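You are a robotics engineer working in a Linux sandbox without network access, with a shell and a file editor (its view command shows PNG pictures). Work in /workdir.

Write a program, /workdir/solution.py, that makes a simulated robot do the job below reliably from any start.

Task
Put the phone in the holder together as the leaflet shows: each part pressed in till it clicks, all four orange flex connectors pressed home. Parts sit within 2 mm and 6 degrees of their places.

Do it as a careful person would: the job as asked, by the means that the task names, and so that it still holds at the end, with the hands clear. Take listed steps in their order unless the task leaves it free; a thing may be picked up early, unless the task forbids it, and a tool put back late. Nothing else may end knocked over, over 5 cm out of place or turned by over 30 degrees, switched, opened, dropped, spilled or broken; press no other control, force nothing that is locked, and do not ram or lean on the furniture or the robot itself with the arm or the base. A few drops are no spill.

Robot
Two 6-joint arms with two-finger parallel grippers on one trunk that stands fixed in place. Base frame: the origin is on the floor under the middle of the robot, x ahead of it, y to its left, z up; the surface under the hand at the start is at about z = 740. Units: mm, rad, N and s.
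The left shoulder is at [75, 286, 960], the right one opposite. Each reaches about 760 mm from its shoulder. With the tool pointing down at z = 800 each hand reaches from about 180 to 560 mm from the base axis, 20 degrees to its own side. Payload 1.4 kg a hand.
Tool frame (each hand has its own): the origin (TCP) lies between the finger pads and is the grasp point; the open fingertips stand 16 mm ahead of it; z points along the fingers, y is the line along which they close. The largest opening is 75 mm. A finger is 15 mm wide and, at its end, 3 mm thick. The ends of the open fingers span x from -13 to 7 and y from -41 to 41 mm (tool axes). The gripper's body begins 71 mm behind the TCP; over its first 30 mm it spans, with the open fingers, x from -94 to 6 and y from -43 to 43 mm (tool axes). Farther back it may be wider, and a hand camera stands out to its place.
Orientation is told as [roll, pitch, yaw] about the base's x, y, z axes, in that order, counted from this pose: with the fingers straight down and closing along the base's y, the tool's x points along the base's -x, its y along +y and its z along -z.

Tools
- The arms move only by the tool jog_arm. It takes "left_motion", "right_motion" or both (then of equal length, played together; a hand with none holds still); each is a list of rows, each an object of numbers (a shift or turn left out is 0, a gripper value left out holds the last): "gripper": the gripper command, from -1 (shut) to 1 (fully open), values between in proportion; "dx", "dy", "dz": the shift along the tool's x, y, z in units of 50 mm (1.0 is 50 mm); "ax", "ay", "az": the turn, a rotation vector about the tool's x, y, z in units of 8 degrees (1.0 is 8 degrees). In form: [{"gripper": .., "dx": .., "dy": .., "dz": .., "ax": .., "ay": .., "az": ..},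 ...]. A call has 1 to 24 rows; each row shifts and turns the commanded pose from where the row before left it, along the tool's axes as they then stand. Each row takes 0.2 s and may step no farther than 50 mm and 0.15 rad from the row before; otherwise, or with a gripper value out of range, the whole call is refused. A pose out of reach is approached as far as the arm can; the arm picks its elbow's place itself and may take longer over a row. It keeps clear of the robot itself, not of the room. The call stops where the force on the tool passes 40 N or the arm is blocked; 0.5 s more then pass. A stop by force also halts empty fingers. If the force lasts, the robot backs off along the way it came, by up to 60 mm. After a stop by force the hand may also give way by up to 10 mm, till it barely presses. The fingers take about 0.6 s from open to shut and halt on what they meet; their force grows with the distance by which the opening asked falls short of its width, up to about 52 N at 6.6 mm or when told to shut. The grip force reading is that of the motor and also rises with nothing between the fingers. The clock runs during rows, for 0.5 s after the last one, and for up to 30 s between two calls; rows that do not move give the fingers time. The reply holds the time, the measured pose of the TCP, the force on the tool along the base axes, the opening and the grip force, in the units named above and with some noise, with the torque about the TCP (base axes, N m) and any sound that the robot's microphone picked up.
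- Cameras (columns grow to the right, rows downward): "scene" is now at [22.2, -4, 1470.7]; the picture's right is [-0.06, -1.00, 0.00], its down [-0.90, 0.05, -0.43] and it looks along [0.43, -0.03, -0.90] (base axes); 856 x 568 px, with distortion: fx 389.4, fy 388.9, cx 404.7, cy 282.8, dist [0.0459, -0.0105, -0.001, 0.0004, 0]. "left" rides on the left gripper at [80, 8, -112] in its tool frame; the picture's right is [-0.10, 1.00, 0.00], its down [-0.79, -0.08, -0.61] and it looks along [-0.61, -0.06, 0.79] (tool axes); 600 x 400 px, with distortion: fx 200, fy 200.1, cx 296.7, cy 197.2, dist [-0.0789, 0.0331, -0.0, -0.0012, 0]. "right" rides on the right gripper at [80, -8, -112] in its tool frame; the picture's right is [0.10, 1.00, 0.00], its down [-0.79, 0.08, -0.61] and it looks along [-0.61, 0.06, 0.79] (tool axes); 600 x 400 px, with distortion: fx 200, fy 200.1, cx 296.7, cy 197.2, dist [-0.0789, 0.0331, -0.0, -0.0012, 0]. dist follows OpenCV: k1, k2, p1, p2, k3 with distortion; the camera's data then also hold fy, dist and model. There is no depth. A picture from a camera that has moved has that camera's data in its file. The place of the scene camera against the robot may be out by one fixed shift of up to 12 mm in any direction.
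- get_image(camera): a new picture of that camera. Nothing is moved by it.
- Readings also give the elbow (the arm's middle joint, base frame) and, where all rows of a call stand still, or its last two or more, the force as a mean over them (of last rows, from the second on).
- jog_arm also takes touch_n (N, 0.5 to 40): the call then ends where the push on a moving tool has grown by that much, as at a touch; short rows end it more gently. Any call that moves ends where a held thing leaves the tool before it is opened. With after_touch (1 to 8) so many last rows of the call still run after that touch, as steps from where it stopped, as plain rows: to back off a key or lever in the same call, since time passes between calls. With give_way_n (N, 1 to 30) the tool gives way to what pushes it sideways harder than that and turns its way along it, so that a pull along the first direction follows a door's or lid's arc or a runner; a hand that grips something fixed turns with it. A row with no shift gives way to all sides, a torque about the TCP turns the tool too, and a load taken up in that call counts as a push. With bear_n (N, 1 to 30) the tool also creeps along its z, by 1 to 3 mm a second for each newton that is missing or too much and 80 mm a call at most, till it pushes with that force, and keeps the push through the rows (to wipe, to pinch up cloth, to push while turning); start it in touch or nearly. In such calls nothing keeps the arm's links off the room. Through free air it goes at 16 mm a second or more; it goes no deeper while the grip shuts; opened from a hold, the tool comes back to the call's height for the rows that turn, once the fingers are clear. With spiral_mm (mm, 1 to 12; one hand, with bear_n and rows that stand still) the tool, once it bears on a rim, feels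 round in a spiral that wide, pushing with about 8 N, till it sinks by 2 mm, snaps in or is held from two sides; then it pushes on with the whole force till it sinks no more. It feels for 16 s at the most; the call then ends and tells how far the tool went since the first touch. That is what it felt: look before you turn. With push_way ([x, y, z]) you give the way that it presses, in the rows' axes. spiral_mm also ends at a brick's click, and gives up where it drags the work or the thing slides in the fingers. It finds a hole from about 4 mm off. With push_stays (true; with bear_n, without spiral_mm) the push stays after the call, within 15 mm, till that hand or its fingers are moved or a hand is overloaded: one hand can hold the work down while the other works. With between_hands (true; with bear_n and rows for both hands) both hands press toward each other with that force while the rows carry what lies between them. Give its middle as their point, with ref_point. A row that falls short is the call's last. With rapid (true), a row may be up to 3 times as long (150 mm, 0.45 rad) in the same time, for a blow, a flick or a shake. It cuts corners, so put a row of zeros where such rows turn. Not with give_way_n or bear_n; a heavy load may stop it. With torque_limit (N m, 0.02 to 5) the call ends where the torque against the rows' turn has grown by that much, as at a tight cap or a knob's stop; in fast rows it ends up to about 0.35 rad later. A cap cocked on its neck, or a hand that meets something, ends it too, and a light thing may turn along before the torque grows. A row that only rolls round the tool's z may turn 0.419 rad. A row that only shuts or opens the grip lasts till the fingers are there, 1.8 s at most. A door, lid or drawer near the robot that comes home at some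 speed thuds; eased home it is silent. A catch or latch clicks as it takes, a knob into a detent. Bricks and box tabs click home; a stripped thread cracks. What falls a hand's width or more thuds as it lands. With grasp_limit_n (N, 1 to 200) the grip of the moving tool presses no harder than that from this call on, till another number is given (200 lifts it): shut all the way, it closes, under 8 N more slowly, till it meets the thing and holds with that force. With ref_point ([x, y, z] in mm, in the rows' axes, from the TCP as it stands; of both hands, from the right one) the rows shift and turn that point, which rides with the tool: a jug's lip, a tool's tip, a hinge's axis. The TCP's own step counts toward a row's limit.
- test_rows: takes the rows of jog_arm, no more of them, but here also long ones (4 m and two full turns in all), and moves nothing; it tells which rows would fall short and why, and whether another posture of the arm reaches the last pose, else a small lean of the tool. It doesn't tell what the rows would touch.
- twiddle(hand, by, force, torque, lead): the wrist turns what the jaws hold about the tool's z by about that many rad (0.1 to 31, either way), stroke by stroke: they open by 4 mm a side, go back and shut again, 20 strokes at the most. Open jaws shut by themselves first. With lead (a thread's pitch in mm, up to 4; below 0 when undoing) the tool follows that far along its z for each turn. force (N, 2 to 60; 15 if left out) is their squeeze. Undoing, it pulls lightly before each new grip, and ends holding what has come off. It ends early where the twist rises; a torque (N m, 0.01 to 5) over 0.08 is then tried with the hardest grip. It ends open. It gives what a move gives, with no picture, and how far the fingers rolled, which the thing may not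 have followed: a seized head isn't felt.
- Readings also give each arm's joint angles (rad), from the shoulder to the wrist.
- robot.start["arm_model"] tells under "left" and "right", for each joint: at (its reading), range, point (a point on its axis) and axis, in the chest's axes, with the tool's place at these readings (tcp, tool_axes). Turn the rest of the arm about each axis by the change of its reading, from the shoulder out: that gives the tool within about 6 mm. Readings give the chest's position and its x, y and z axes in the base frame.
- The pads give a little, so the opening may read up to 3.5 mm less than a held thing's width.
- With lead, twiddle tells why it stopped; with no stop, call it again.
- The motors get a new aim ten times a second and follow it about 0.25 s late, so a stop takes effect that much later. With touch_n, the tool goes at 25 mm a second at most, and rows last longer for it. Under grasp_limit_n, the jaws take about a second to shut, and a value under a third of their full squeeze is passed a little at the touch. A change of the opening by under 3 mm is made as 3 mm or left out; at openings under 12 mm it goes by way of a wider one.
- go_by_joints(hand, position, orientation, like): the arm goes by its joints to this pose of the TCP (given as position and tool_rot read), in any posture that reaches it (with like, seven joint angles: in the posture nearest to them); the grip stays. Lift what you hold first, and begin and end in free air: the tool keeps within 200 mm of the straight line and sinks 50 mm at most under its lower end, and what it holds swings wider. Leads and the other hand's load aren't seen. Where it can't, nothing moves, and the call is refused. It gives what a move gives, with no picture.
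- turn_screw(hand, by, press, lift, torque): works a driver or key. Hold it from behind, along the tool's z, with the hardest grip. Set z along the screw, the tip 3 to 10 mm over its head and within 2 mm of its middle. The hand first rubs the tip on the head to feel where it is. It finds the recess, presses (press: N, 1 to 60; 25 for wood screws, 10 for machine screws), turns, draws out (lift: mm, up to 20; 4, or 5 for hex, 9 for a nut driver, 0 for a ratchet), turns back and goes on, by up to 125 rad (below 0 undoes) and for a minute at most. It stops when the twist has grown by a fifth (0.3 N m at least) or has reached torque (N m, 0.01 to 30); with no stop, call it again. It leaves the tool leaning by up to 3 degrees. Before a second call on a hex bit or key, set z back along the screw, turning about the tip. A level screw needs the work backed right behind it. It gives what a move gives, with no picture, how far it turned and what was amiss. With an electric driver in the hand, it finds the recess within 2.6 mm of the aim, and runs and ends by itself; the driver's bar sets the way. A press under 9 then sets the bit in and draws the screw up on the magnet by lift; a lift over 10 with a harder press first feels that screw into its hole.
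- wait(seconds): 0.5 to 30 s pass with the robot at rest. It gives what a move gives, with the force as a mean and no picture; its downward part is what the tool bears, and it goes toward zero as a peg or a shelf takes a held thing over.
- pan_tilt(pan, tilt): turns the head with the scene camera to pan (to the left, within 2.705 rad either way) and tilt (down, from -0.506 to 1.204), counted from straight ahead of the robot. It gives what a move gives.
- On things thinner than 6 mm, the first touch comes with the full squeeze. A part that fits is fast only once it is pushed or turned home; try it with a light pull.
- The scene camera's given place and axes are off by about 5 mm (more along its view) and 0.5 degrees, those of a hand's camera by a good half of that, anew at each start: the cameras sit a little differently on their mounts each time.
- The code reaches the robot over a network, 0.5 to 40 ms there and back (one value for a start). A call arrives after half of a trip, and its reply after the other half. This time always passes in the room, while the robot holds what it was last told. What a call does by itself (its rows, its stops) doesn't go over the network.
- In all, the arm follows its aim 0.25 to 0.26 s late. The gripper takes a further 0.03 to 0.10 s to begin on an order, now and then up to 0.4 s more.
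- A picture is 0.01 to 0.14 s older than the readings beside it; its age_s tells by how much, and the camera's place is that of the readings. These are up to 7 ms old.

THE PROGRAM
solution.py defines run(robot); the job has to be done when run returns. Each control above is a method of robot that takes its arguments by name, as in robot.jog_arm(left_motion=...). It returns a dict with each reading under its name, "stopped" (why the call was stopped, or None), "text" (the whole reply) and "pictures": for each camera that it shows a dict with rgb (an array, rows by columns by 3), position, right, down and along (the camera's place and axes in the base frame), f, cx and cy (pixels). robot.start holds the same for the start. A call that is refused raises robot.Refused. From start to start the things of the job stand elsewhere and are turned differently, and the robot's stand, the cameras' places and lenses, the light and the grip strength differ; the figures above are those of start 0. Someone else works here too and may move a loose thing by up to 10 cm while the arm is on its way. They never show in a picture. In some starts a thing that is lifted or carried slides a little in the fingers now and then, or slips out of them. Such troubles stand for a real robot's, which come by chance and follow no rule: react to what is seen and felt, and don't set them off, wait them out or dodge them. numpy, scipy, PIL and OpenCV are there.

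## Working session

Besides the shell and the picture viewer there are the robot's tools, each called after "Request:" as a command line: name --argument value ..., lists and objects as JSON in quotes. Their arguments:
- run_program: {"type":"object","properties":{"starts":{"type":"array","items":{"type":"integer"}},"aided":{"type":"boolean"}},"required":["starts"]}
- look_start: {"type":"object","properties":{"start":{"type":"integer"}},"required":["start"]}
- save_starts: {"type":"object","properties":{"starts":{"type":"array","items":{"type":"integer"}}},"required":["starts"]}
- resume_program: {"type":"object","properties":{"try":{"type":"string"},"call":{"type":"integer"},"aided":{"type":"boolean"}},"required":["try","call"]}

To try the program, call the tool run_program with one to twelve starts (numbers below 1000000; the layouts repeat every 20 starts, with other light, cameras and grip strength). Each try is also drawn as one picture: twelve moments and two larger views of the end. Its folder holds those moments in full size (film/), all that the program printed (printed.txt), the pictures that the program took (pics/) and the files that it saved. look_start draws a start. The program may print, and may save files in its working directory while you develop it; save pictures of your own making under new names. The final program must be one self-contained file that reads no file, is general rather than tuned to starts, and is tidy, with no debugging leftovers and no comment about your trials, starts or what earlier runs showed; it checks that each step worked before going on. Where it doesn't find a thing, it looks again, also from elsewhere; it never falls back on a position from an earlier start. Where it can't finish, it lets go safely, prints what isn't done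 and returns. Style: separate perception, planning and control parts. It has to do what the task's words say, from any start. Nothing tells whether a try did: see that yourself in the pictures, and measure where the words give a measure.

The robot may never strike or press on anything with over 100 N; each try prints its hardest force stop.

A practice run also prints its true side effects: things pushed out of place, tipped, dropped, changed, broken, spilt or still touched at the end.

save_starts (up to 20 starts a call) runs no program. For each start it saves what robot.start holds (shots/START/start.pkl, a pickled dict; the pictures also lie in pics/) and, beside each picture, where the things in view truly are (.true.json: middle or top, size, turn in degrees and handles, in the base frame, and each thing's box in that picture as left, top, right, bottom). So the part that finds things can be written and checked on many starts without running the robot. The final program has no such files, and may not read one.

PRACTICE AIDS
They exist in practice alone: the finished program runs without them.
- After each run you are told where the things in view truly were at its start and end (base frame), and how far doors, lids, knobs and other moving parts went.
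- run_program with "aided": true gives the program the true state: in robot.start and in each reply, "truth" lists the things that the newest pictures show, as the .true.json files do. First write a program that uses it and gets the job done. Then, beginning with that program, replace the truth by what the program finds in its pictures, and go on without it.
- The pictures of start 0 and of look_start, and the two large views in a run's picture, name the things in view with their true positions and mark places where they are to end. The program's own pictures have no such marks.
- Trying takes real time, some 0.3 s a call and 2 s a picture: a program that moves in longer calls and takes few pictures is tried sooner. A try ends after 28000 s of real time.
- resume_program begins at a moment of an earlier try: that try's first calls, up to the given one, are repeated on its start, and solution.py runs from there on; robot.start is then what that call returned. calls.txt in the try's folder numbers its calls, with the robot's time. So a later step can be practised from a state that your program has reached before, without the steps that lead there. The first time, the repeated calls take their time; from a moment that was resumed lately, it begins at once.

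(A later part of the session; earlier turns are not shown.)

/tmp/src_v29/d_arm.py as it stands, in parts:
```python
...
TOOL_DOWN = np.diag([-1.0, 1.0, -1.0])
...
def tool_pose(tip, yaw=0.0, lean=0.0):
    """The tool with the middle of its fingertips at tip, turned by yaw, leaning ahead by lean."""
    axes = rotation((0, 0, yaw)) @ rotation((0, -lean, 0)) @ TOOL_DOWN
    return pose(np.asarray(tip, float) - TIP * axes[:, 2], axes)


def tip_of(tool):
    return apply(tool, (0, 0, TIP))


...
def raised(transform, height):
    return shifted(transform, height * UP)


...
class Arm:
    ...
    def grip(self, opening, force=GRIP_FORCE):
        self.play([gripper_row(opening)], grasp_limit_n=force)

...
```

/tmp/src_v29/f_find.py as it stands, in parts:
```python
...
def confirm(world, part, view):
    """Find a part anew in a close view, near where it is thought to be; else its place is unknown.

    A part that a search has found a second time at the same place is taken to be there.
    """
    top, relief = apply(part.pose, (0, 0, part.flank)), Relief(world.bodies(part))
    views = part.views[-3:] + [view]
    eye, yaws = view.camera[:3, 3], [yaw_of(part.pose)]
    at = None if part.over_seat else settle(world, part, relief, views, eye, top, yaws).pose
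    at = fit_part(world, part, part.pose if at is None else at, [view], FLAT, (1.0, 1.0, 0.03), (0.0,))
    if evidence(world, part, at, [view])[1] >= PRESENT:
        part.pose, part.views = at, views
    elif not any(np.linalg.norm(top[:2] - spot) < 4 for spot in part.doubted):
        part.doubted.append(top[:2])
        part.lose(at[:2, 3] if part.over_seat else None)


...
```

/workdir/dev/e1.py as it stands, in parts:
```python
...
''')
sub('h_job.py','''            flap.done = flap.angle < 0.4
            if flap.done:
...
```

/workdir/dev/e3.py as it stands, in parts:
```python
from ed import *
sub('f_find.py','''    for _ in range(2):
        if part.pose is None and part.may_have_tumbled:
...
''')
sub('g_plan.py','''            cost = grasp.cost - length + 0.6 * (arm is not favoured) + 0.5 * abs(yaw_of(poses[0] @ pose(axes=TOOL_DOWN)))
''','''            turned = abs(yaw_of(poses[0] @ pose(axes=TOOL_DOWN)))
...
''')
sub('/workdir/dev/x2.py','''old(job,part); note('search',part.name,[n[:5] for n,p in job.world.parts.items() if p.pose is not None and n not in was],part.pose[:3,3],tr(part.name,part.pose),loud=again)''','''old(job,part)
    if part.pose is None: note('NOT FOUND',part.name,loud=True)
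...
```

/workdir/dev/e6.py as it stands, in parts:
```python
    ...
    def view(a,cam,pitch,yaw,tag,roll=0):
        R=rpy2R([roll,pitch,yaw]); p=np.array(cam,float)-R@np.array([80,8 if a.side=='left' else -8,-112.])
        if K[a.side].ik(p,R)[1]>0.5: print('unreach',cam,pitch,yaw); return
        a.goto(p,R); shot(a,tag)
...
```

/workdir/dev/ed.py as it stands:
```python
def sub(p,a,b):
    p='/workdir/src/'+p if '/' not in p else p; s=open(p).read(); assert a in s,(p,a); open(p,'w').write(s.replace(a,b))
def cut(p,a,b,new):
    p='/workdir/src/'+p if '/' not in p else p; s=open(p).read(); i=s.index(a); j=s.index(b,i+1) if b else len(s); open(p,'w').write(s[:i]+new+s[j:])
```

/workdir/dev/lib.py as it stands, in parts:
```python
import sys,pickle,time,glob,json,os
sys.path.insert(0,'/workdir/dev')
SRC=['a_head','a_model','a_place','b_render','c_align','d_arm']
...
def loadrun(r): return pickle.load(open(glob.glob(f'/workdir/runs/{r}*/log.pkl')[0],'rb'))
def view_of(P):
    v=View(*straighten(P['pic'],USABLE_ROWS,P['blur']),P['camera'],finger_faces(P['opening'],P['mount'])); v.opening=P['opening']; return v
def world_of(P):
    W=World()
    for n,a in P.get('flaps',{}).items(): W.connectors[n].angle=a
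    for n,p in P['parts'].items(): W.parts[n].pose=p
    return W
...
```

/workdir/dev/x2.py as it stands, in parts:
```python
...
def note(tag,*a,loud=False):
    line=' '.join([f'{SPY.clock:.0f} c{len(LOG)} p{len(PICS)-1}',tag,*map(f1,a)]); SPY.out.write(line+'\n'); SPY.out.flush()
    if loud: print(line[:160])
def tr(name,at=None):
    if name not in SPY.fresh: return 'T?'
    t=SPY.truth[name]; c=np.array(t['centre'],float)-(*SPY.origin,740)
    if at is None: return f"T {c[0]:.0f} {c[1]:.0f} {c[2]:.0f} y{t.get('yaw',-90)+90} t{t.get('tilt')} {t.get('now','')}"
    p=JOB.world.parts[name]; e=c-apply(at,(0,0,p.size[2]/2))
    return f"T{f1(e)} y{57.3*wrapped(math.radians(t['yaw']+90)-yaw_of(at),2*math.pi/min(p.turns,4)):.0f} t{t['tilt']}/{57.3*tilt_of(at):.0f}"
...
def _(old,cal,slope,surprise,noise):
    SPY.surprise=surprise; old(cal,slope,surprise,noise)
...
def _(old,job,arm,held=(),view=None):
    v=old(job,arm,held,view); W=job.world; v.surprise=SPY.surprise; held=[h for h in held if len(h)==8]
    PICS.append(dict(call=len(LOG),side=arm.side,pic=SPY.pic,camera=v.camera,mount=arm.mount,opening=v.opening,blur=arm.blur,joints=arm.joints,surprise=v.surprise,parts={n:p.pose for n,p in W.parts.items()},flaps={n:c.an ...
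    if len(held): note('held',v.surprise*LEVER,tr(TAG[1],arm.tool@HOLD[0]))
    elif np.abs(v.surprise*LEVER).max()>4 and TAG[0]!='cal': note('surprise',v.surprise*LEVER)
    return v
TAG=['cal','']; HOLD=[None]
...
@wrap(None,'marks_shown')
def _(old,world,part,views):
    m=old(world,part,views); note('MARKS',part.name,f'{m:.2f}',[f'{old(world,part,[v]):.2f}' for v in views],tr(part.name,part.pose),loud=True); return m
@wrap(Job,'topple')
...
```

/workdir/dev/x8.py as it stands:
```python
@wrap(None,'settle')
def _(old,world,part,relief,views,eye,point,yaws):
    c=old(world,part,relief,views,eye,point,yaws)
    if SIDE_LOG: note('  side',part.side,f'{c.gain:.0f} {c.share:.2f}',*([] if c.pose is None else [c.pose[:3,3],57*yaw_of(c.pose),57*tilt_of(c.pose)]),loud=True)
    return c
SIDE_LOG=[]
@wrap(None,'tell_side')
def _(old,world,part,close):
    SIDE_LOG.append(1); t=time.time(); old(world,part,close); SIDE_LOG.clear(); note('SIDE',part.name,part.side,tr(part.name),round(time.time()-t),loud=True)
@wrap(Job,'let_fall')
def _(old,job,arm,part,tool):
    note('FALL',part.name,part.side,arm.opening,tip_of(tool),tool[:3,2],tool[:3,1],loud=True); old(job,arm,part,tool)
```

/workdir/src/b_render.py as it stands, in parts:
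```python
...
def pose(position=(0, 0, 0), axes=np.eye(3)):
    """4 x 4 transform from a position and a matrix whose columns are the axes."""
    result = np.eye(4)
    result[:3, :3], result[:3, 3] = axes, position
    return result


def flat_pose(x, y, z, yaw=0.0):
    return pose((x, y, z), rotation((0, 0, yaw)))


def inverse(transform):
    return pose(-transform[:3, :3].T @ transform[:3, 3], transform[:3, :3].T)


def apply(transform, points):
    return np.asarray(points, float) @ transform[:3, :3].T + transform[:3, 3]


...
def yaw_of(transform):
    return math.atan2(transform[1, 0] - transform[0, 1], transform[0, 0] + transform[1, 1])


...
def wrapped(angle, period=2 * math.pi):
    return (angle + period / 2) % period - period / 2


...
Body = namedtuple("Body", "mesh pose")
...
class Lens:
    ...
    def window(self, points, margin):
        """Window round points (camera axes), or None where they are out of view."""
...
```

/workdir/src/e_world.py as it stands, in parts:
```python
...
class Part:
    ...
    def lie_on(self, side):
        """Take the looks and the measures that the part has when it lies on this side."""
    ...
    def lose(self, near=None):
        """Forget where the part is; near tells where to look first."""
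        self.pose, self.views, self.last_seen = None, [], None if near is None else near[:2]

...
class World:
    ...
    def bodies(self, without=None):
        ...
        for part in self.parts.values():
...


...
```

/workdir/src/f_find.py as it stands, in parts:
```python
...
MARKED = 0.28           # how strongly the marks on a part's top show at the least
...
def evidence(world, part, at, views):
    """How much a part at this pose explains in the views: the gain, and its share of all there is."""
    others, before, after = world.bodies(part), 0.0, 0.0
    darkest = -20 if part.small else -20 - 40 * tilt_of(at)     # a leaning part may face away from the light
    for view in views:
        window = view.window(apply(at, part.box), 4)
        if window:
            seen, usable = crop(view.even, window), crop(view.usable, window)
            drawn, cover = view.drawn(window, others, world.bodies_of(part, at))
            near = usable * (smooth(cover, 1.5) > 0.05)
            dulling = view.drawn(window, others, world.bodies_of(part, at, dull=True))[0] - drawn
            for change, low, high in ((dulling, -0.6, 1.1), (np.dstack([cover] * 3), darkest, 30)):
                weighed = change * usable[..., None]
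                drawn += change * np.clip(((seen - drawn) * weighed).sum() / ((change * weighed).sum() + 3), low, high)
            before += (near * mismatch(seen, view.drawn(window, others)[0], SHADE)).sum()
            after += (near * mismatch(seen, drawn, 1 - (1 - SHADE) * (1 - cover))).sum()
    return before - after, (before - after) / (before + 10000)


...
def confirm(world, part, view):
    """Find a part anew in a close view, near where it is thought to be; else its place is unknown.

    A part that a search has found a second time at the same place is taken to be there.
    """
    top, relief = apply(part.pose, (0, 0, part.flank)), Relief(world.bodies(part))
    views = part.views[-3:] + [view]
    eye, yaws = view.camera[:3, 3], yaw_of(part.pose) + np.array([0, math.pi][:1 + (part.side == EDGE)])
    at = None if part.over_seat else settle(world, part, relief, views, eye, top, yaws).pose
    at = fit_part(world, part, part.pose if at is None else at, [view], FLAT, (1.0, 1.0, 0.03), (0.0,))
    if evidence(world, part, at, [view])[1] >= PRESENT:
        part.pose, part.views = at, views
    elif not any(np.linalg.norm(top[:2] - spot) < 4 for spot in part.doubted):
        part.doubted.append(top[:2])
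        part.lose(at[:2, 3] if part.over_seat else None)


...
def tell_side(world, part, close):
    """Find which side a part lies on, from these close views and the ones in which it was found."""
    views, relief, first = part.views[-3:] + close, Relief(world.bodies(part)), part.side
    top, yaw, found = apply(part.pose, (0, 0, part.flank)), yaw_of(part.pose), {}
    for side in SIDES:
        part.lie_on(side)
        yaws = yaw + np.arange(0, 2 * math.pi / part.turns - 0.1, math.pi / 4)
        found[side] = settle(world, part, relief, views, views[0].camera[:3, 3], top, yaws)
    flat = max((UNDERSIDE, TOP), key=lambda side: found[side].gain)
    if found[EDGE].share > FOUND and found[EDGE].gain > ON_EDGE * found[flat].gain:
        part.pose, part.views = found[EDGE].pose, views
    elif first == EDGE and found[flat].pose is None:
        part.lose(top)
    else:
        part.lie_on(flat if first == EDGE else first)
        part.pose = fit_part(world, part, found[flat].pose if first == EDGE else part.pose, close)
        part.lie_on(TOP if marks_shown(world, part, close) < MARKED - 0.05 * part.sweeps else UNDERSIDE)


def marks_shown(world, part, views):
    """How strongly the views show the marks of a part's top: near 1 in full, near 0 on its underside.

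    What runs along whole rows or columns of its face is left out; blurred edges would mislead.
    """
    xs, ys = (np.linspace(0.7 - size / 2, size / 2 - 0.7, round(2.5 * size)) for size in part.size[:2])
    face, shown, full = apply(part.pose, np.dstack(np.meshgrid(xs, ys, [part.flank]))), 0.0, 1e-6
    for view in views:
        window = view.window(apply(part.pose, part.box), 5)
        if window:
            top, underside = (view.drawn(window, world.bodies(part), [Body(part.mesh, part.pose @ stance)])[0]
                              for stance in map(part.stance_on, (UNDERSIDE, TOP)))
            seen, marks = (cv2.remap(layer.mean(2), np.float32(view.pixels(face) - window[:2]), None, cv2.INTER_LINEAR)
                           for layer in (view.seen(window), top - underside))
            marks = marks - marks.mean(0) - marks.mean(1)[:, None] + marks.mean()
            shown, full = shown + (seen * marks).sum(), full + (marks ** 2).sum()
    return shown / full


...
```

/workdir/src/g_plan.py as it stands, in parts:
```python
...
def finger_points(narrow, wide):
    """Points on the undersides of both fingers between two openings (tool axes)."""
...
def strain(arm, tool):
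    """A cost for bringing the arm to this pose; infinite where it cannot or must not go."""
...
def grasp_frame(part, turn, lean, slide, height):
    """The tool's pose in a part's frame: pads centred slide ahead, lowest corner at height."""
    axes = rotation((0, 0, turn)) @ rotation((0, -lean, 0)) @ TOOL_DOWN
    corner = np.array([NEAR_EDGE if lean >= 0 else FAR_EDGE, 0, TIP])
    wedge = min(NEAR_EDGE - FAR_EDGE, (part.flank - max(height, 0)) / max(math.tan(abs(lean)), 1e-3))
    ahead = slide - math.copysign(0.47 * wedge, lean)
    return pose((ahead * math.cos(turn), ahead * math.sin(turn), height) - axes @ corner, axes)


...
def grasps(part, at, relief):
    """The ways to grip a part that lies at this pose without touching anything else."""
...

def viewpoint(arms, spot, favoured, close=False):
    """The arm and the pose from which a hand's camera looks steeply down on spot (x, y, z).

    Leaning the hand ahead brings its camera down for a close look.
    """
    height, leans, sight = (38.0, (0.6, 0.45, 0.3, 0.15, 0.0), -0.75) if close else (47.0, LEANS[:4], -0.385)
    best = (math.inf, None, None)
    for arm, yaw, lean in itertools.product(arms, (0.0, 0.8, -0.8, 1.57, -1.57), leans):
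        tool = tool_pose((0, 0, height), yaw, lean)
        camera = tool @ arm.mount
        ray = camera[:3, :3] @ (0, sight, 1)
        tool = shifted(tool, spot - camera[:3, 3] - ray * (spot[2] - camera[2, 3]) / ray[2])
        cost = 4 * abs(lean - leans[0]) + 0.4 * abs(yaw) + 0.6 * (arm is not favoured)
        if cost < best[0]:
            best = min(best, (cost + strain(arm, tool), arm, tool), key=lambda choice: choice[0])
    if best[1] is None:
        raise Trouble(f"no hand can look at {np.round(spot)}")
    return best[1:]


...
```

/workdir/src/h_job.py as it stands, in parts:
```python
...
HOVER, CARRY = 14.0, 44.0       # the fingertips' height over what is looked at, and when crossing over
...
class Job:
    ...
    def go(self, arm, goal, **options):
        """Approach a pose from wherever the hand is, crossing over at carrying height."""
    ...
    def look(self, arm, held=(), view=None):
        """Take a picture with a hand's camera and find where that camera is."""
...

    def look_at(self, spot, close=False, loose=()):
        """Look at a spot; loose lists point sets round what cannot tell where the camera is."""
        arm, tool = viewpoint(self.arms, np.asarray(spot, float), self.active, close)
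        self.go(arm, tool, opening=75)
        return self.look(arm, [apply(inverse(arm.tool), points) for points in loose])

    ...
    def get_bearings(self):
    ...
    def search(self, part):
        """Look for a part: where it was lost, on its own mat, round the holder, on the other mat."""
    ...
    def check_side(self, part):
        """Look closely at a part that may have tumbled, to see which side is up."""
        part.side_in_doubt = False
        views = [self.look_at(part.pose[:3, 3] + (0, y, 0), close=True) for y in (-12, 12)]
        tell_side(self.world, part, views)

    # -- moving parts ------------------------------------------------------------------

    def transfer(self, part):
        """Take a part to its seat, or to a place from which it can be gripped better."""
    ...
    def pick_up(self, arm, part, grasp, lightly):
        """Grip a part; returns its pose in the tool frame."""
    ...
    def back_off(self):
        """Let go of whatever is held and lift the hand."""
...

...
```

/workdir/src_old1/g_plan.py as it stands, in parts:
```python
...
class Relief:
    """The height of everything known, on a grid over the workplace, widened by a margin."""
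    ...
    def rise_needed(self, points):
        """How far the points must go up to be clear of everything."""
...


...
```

```bash
cd /workdir; uptime; grep -v "  sw\|surprise" runs/053_start711/notes.txt | cut -c1-190 | head -50; grep "  sw" runs/053_start711/notes.txt | cut -c1-170
```

```text
 05:58:30 up 21:27,  0 users,  load average: 0.08, 0.19, 0.45
278 c18 p4 touch right None [-2.3 -4.2 9.7] [4 -0.8 -2.8 -0.3 -0.4 0.2] 0.6
300 c32 p9 touch left None [-0.1 1.4 18.7] [-2.2 1.1 3.5 -0.1 -0.3 0.1] 0.8
315 c40 p12 START earpiece [-63 280 6]
356 c48 p15 search earpiece ['earpi'] [-61.3 279.8 3] top T[-1.7 0.2 1.5] y-0 t90/0
384 c52 p17   side underside 0 0.00
384 c52 p17   side top 463006 0.18 [-60.6 279.9 3] 166.6 0.0
384 c52 p17   side edge 1830184 0.72 [-62.7 279.7 3] -17.2 0.0
384 c52 p17 SIDE earpiece edge T -63 280 6 y-18.0 t90  13
410 c56 p18 GONE earpiece T[-0.3 0.3 0] y-1 t90/0
410 c56 p18 TROUBLE the earpiece is no longer where it was
432 c66 p21 search earpiece ['earpi'] [-62.7 279.7 3] edge T[-0.3 0.3 0] y-180 t90/0
442 c71 p23   side underside 0 0.00
442 c71 p23   side top 439491 0.14 [-60.5 280.6 3] 166.5 0.0
442 c71 p23   side edge 2221776 0.75 [-62.7 279.7 3] 162.1 0.0
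442 c71 p23 SIDE earpiece edge T -63 280 6 y-18.0 t90  11
462 c74 p24 hover earpiece [-62.4 279.9 3] [0.3 0.2 0 -0.6] 0.65 T[-0.6 0.1 0] y180 t90/0
477 c78 p24 grip l [0.1 0 0.9] 12.2 13.0 lean -0.6 yaw 72.0 n 4
477 c78 p24 FALL earpiece edge 12.2 [-111.7 0 3.8] [-0.4 0 -0.9] [0 1 -0]
482 c79 p24 >> stopped in row 19 (left hand): the held thing left the tool; the commanded pose is now the measured one
482 c79 p24 TROUBLE the left arm stopped: stopped in row 19 (left hand): the held thing left the tool; the commanded pose is now the measured one
494 c87 p27 search earpiece ['earpi'] [-78.1 94.3 0] edge T[2.1 0.7 -1] y2 t180/0
503 c92 p29   side underside 2262696 0.62 [-75.8 95.1 0] 79.6 0.0
503 c92 p29   side top 3000051 0.83 [-75.8 95 0] 79.5 0.0
503 c92 p29   side edge 1657835 0.46 [-76.8 94.6 0] -99.9 0.0
503 c92 p29 MARKS earpiece 0.01 ['0.01', '0.01'] T[-0.2 -0.1 0.4] y-0 t180/0
503 c92 p29 SIDE earpiece top T -76 95 2 y80.0 t180  9
515 c94 p30 hover earpiece [-75.5 94.9 0] [0.3 -0.1 0 -0.2] 0.81 T[-0.5 0.1 0.4] y0 t180/0
532 c97 p30 grip l [-0.7 0 0.1] 12.8 13.0 lean -0.6 yaw -9.7 n 3
532 c97 p30 SWING earpiece left [-114 148.2 7.8] [-118.4 179.4 7] 97.5 [0.1 -0.6 -0.8]
541 c101 p31 held [-0.9 -0.4 -0.9 -0.4 -0.9 -0.2] T[0.1 -0.6 1.1] y0 t111/69
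546 c103 p31 >> stopped in row 7 (left hand): the held thing left the tool; the commanded pose is now the measured one
546 c103 p31 TROUBLE the left arm stopped: stopped in row 7 (left hand): the held thing left the tool; the commanded pose is now the measured one
564 c113 p34 search earpiece ['earpi'] [-115.4 150.6 8] top T[0.3 -1.5 -3.1] y-6 t90/45
573 c117 p36   side underside 0 0.00
573 c117 p36   side top 970255 0.30 [-115.7 150.7 8.1] 12.1 44.9
573 c117 p36   side edge 2073826 0.67 [-114.7 148.5 3] 7.3 0.0
573 c117 p36 SIDE earpiece edge T -115 148 6 y2.0 t90  19
600 c121 p37 hover earpiece [-115 148.6 3] [-0.3 0.1 0 0.3] 0.90 T[0 -0.6 0] y-6 t90/0
607 c124 p37 grip l [0.6 0 -0.1] 12.3 13.0 lean 0.6 yaw 97.1 n 3
607 c124 p37 FALL earpiece edge 12.3 [-79.8 0 5.5] [0.6 0 -0.8] [0 1 0]
633 c137 p40 search earpiece ['earpi'] [-81.6 -2 0] underside T[0.6 0 0.4] y-0 t180/0
640 c141 p42   side underside 2384840 0.64 [-81.7 -2.1 0] 89.7 0.0
640 c141 p42   side top 2941253 0.79 [-81.7 -2.2 0] 89.6 0.0
640 c141 p42   side edge 1246070 0.33 [-82.5 -2.2 0] -89.2 0.0
640 c141 p42 MARKS earpiece 0.01 ['0.01', '0.02'] T[0.7 0.1 0.4] y0 t180/0
640 c141 p42 SIDE earpiece top T -81 -2 2 y90.0 t180  10
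655 c144 p43 hover earpiece [-81.3 -1.9 0] [0.4 0.2 0 0.5] 0.80 T[0.3 -0.1 0.4] y-1 t180/0
671 c147 p43 grip l [-0.1 0 -0.2] 12.4 13.0 lean -0.6 yaw 0.4 n 3
671 c147 p43 SWING earpiece left [-114 148.2 7.8] [-118.4 179.4 7] 97.5 [0.1 -0.6 -0.8]
680 c151 p44 held [0.3 0 -0.4 0.2 -0.5 0] T[0.9 0 1] y-2 t111/69
546 c103 p31   sw 24 [358 258.5 782.5] [-1.5 -2.9 2.5] 12.8 ([362.0, 245.0, 772.0], 111)
546 c103 p31   sw 4 [359.6 256.2 777.9] [-0.3 0.6 2.1] 12.8 ([364.0, 244.0, 767.0], 111)
546 c103 p31   sw 8 [357.7 255.5 777.6] [-1 0.1 2.4] 12.8 ([362.0, 243.0, 767.0], 111)
546 c103 p31   sw 6 [357.5 256.8 760.1] [-3.4 -0.6 2.9] 12.8 ([362.0, 244.0, 749.0], 111)
546 c103 p31   sw 13 [354.9 278 758.8] [0.7 -0.3 -0.3] 0.0 ([361.0, 248.0, 746.0], 90)
690 c156 p44   sw 24 [358.6 260 794.4] [-3.9 -2.1 2.4] 12.4 ([363.0, 248.0, 783.0], 112)
690 c156 p44   sw 6 [360.7 258.3 777.6] [-2.1 0.5 2.9] 12.4 ([365.0, 246.0, 767.0], 112)
690 c156 p44   sw 8 [357.9 256.1 777.3] [-0.6 0.9 3.6] 12.4 ([363.0, 244.0, 767.0], 111)
690 c156 p44   sw 6 [357.4 256.7 759.6] [-1 1 2.6] 12.4 ([362.0, 244.0, 749.0], 111)
690 c156 p44   sw 13 [352.6 290 759.5] [-2.5 -2.1 3.2] 12.6 ([359.0, 271.0, 751.0], 15)
690 c156 p44   sw 1 [352.9 289.8 759.8] [0 0.1 0.5] 24.6 ([359.0, 273.0, 745.0], 0)
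690 c156 p44   sw 1 [352.9 289.7 759.9] [-0.3 -0.1 -0.3] 28.6 ([359.0, 273.0, 745.0], 0)
690 c156 p44   sw 6 [353 289.6 795.4] [-0.2 0.2 -3.3] 28.6 ([359.0, 273.0, 745.0], 0)
```

```bash
cd /workdir/dev && cat > /tmp/e2.py <<'E'
import sys; sys.path.insert(0,'/workdir/dev')
from ed import *
sub('f_find.py','eye, yaws = view.camera[:3, 3], yaw_of(part.pose) + np.array([0, math.pi][:1 + (part.side == EDGE)])','eye, yaws = view.camera[:3, 3], [yaw_of(part.pose)]')
sub('f_find.py','marks_shown(world, part, close) <','marks_shown(world, part, part.pose, close) <')
cut('f_find.py','def marks_shown(world','    for view in views:\n        window = view.window(apply(part.pose, part.box), 5)','''def tell_facing(world, part, view):
    """Find which way the top of a part on edge faces, from a view of one of its faces."""
    away, towards = sorted((part.pose, part.pose @ flat_pose(0, 0, 0, math.pi)),
                           key=lambda at: (view.camera - at)[:3, 3] @ at[:3, 1])
    part.pose = towards if marks_shown(world, part, towards @ part.stance, [view]) > MARKED else away


def marks_shown(world, part, shape, views):
    """How strongly the views show the marks of a part's top at this pose of its shape: near 1 in full.

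    What runs along whole rows or columns of its face is left out; blurred edges would mislead.
    """
    xs, ys = (np.linspace(0.7 - size / 2, size / 2 - 0.7, round(2.5 * size)) for size in part.extent[:2])
    face, shown, full = apply(shape, np.dstack(np.meshgrid(xs, ys, [part.thickness]))), 0.0, 1e-6
''')
sub('f_find.py','[Body(part.mesh, part.pose @ stance)]','[Body(part.mesh, shape @ stance)]')
sub('g_plan.py','''    ahead = slide - math.copysign(0.47 * wedge, lean)''','''    ahead = slide - math.copysign(0.47 * min(wedge, 4.5 if part.side == EDGE else wedge), lean)''')
sub('g_plan.py','def viewpoint(arms, spot, favoured, close=False):','''def yaws_facing(part, relief):
    """The turns in which a hand looks at a face of a part on edge; if it can be, at one that nothing hides."""
    yaws = {wrapped(yaw_of(part.pose) - side * math.pi / 2 + slant):
            relief.rise_needed(apply(part.pose, [(0, side * y, 2) for y in (3, 5, 7)])) > 0
            for side in (1, -1) for slant in (0, 0.5, -0.5)}
    return [yaw for yaw, hidden in yaws.items() if not hidden and abs(yaw) < 2.2] or list(yaws)


def viewpoint(arms, spot, favoured, close, yaws):''')
sub('g_plan.py','itertools.product(arms, (0.0, 0.8, -0.8, 1.57, -1.57), leans)','itertools.product(arms, yaws, leans)')
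sub('h_job.py','def look_at(self, spot, close=False, loose=()):','def look_at(self, spot, close=False, loose=(), yaws=(0.0, 0.8, -0.8, 1.57, -1.57)):')
sub('h_job.py','self.active, close)','self.active, close, yaws)')
sub('h_job.py','''        tell_side(self.world, part, views)
''','''        tell_side(self.world, part, views)
        if part.pose is not None and part.side == EDGE:
            yaws = yaws_facing(part, Relief(self.world.bodies(part)))
            tell_facing(self.world, part, self.look_at(part.pose[:3, 3], close=True, yaws=yaws))
''')
sub('/workdir/dev/x2.py','''def _(old,world,part,views):
    m=old(world,part,views); note('MARKS',part.name,f'{m:.2f}',[f'{old(world,part,[v]):.2f}' for v in views]''','''def _(old,world,part,shape,views):
    m=old(world,part,shape,views); note('MARKS',part.name,part.side,f'{m:.2f}',[f'{old(world,part,shape,[v]):.2f}' for v in views]''')
E
python /tmp/e2.py && sed -i 's/,loud=True)\n    return c/X/; s/57\*tilt_of(c.pose)\]),loud=True)/57*tilt_of(c.pose)]))/' x8.py && cat > x10.py <<'E'
def assemble(job):
    t0=time.time(); job.get_bearings(); W=job.world
    name=['selfie camera','selfie camera','earpiece','light sensor','wide-angle camera','selfie camera'][int(abs(SPY.start['left_position'][0])*10)%6]
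    part=W.parts[name]; job.search(part); relief=Relief(W.bodies(part)); arm=job.arms[0]
    best=None
    for g in grasps(part,part.pose,relief):
        if abs(g.lean)<0.6 or g.width<part.size[:2].max()-0.1: continue
        tool=part.pose@inverse(g.hold); c=g.cost+strain(arm,tool)+abs(yaw_of(tool@pose(axes=TOOL_DOWN)))+3*(g.lean>0)
        if best is None or c<best[0]: best=(c,g)
    g=best[1]; job.go(arm,raised(part.pose@inverse(g.hold),HOVER),opening=26); confirm(W,part,job.look(arm)); TAG[:]='hover',name
    hold=job.pick_up(arm,part,g,False); part.pose=None
    rng=np.random.default_rng(); yaw=rng.uniform(-0.3,1.5)
    tool=tool_pose((-105,50,10),yaw,-math.copysign(0.72 if g.lean<0 else 0.62,g.lean))
    low=min(apply(tool@hold,part.box)[:,2].min()-0.2,apply(tool,finger_points(g.width,g.width+10))[:,2].min()-0.3)
    tool=raised(tool,-low); job.go(arm,tool,tolerance=0.9,stride=20); arm.grip(g.width+10); job.back_off(); part.lose(tip_of(tool))
    note('STOOD',name,tr(name),round(time.time()-t0),loud=True)
    for k in range(14):
        if time.time()-t0>620: note('TIME',loud=True); break
        try:
            if part.pose is None: job.search(part)
            elif part.side_in_doubt: job.check_side(part)
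            elif part.side!=UNDERSIDE: job.transfer(part)
            else: note('UPRIGHT',name,tr(name),loud=True); break
        except Trouble: job.back_off()
Job.assemble=assemble
E
cd .. && ./mk.sh dev/x2.py dev/x8.py dev/x10.py && cd dev && python - <<'E'
from lib import *
import pickle
LOG,PICS=loadrun('053')
for k,yaw,at in ((18,-17.2,(-62.7,279.7,3)),(24,-17.2,(-62.7,279.7,3)),(37,7.3,(-115,148.6,3))):
    P=PICS[k]; W=world_of(P); part=W.parts['earpiece']; part.lie_on(EDGE); part.pose=flat_pose(*at,math.radians(yaw)); v=view_of(P)
    tw=sorted((part.pose, part.pose @ flat_pose(0, 0, 0, math.pi)),key=lambda at: (v.camera - at)[:3, 3] @ at[:3, 1])[1]
    print(k,marks_shown(W,part,tw@part.stance,[v]),57*yaw_of(tw),(v.camera-tw)[:3,3].round(),np.round(yaws_facing(part,Relief(W.bodies(part))),1)); tell_facing(W,part,v); print(57*yaw_of(part.pose))
E
```

```text
18 0.05863586 -17.111207986552404 [ 30.  67. 137.] [1.3 1.8 0.8]
161.9595732680658
24 1.1221198 161.9595732680658 [ -48. -122.   79.] [1.3 1.8 0.8]
161.9595732680658
37 -1.2571744 7.2623150175484055 [-10.   3. 163.] [1.7 2.2 1.2]
-171.80846623706984
```

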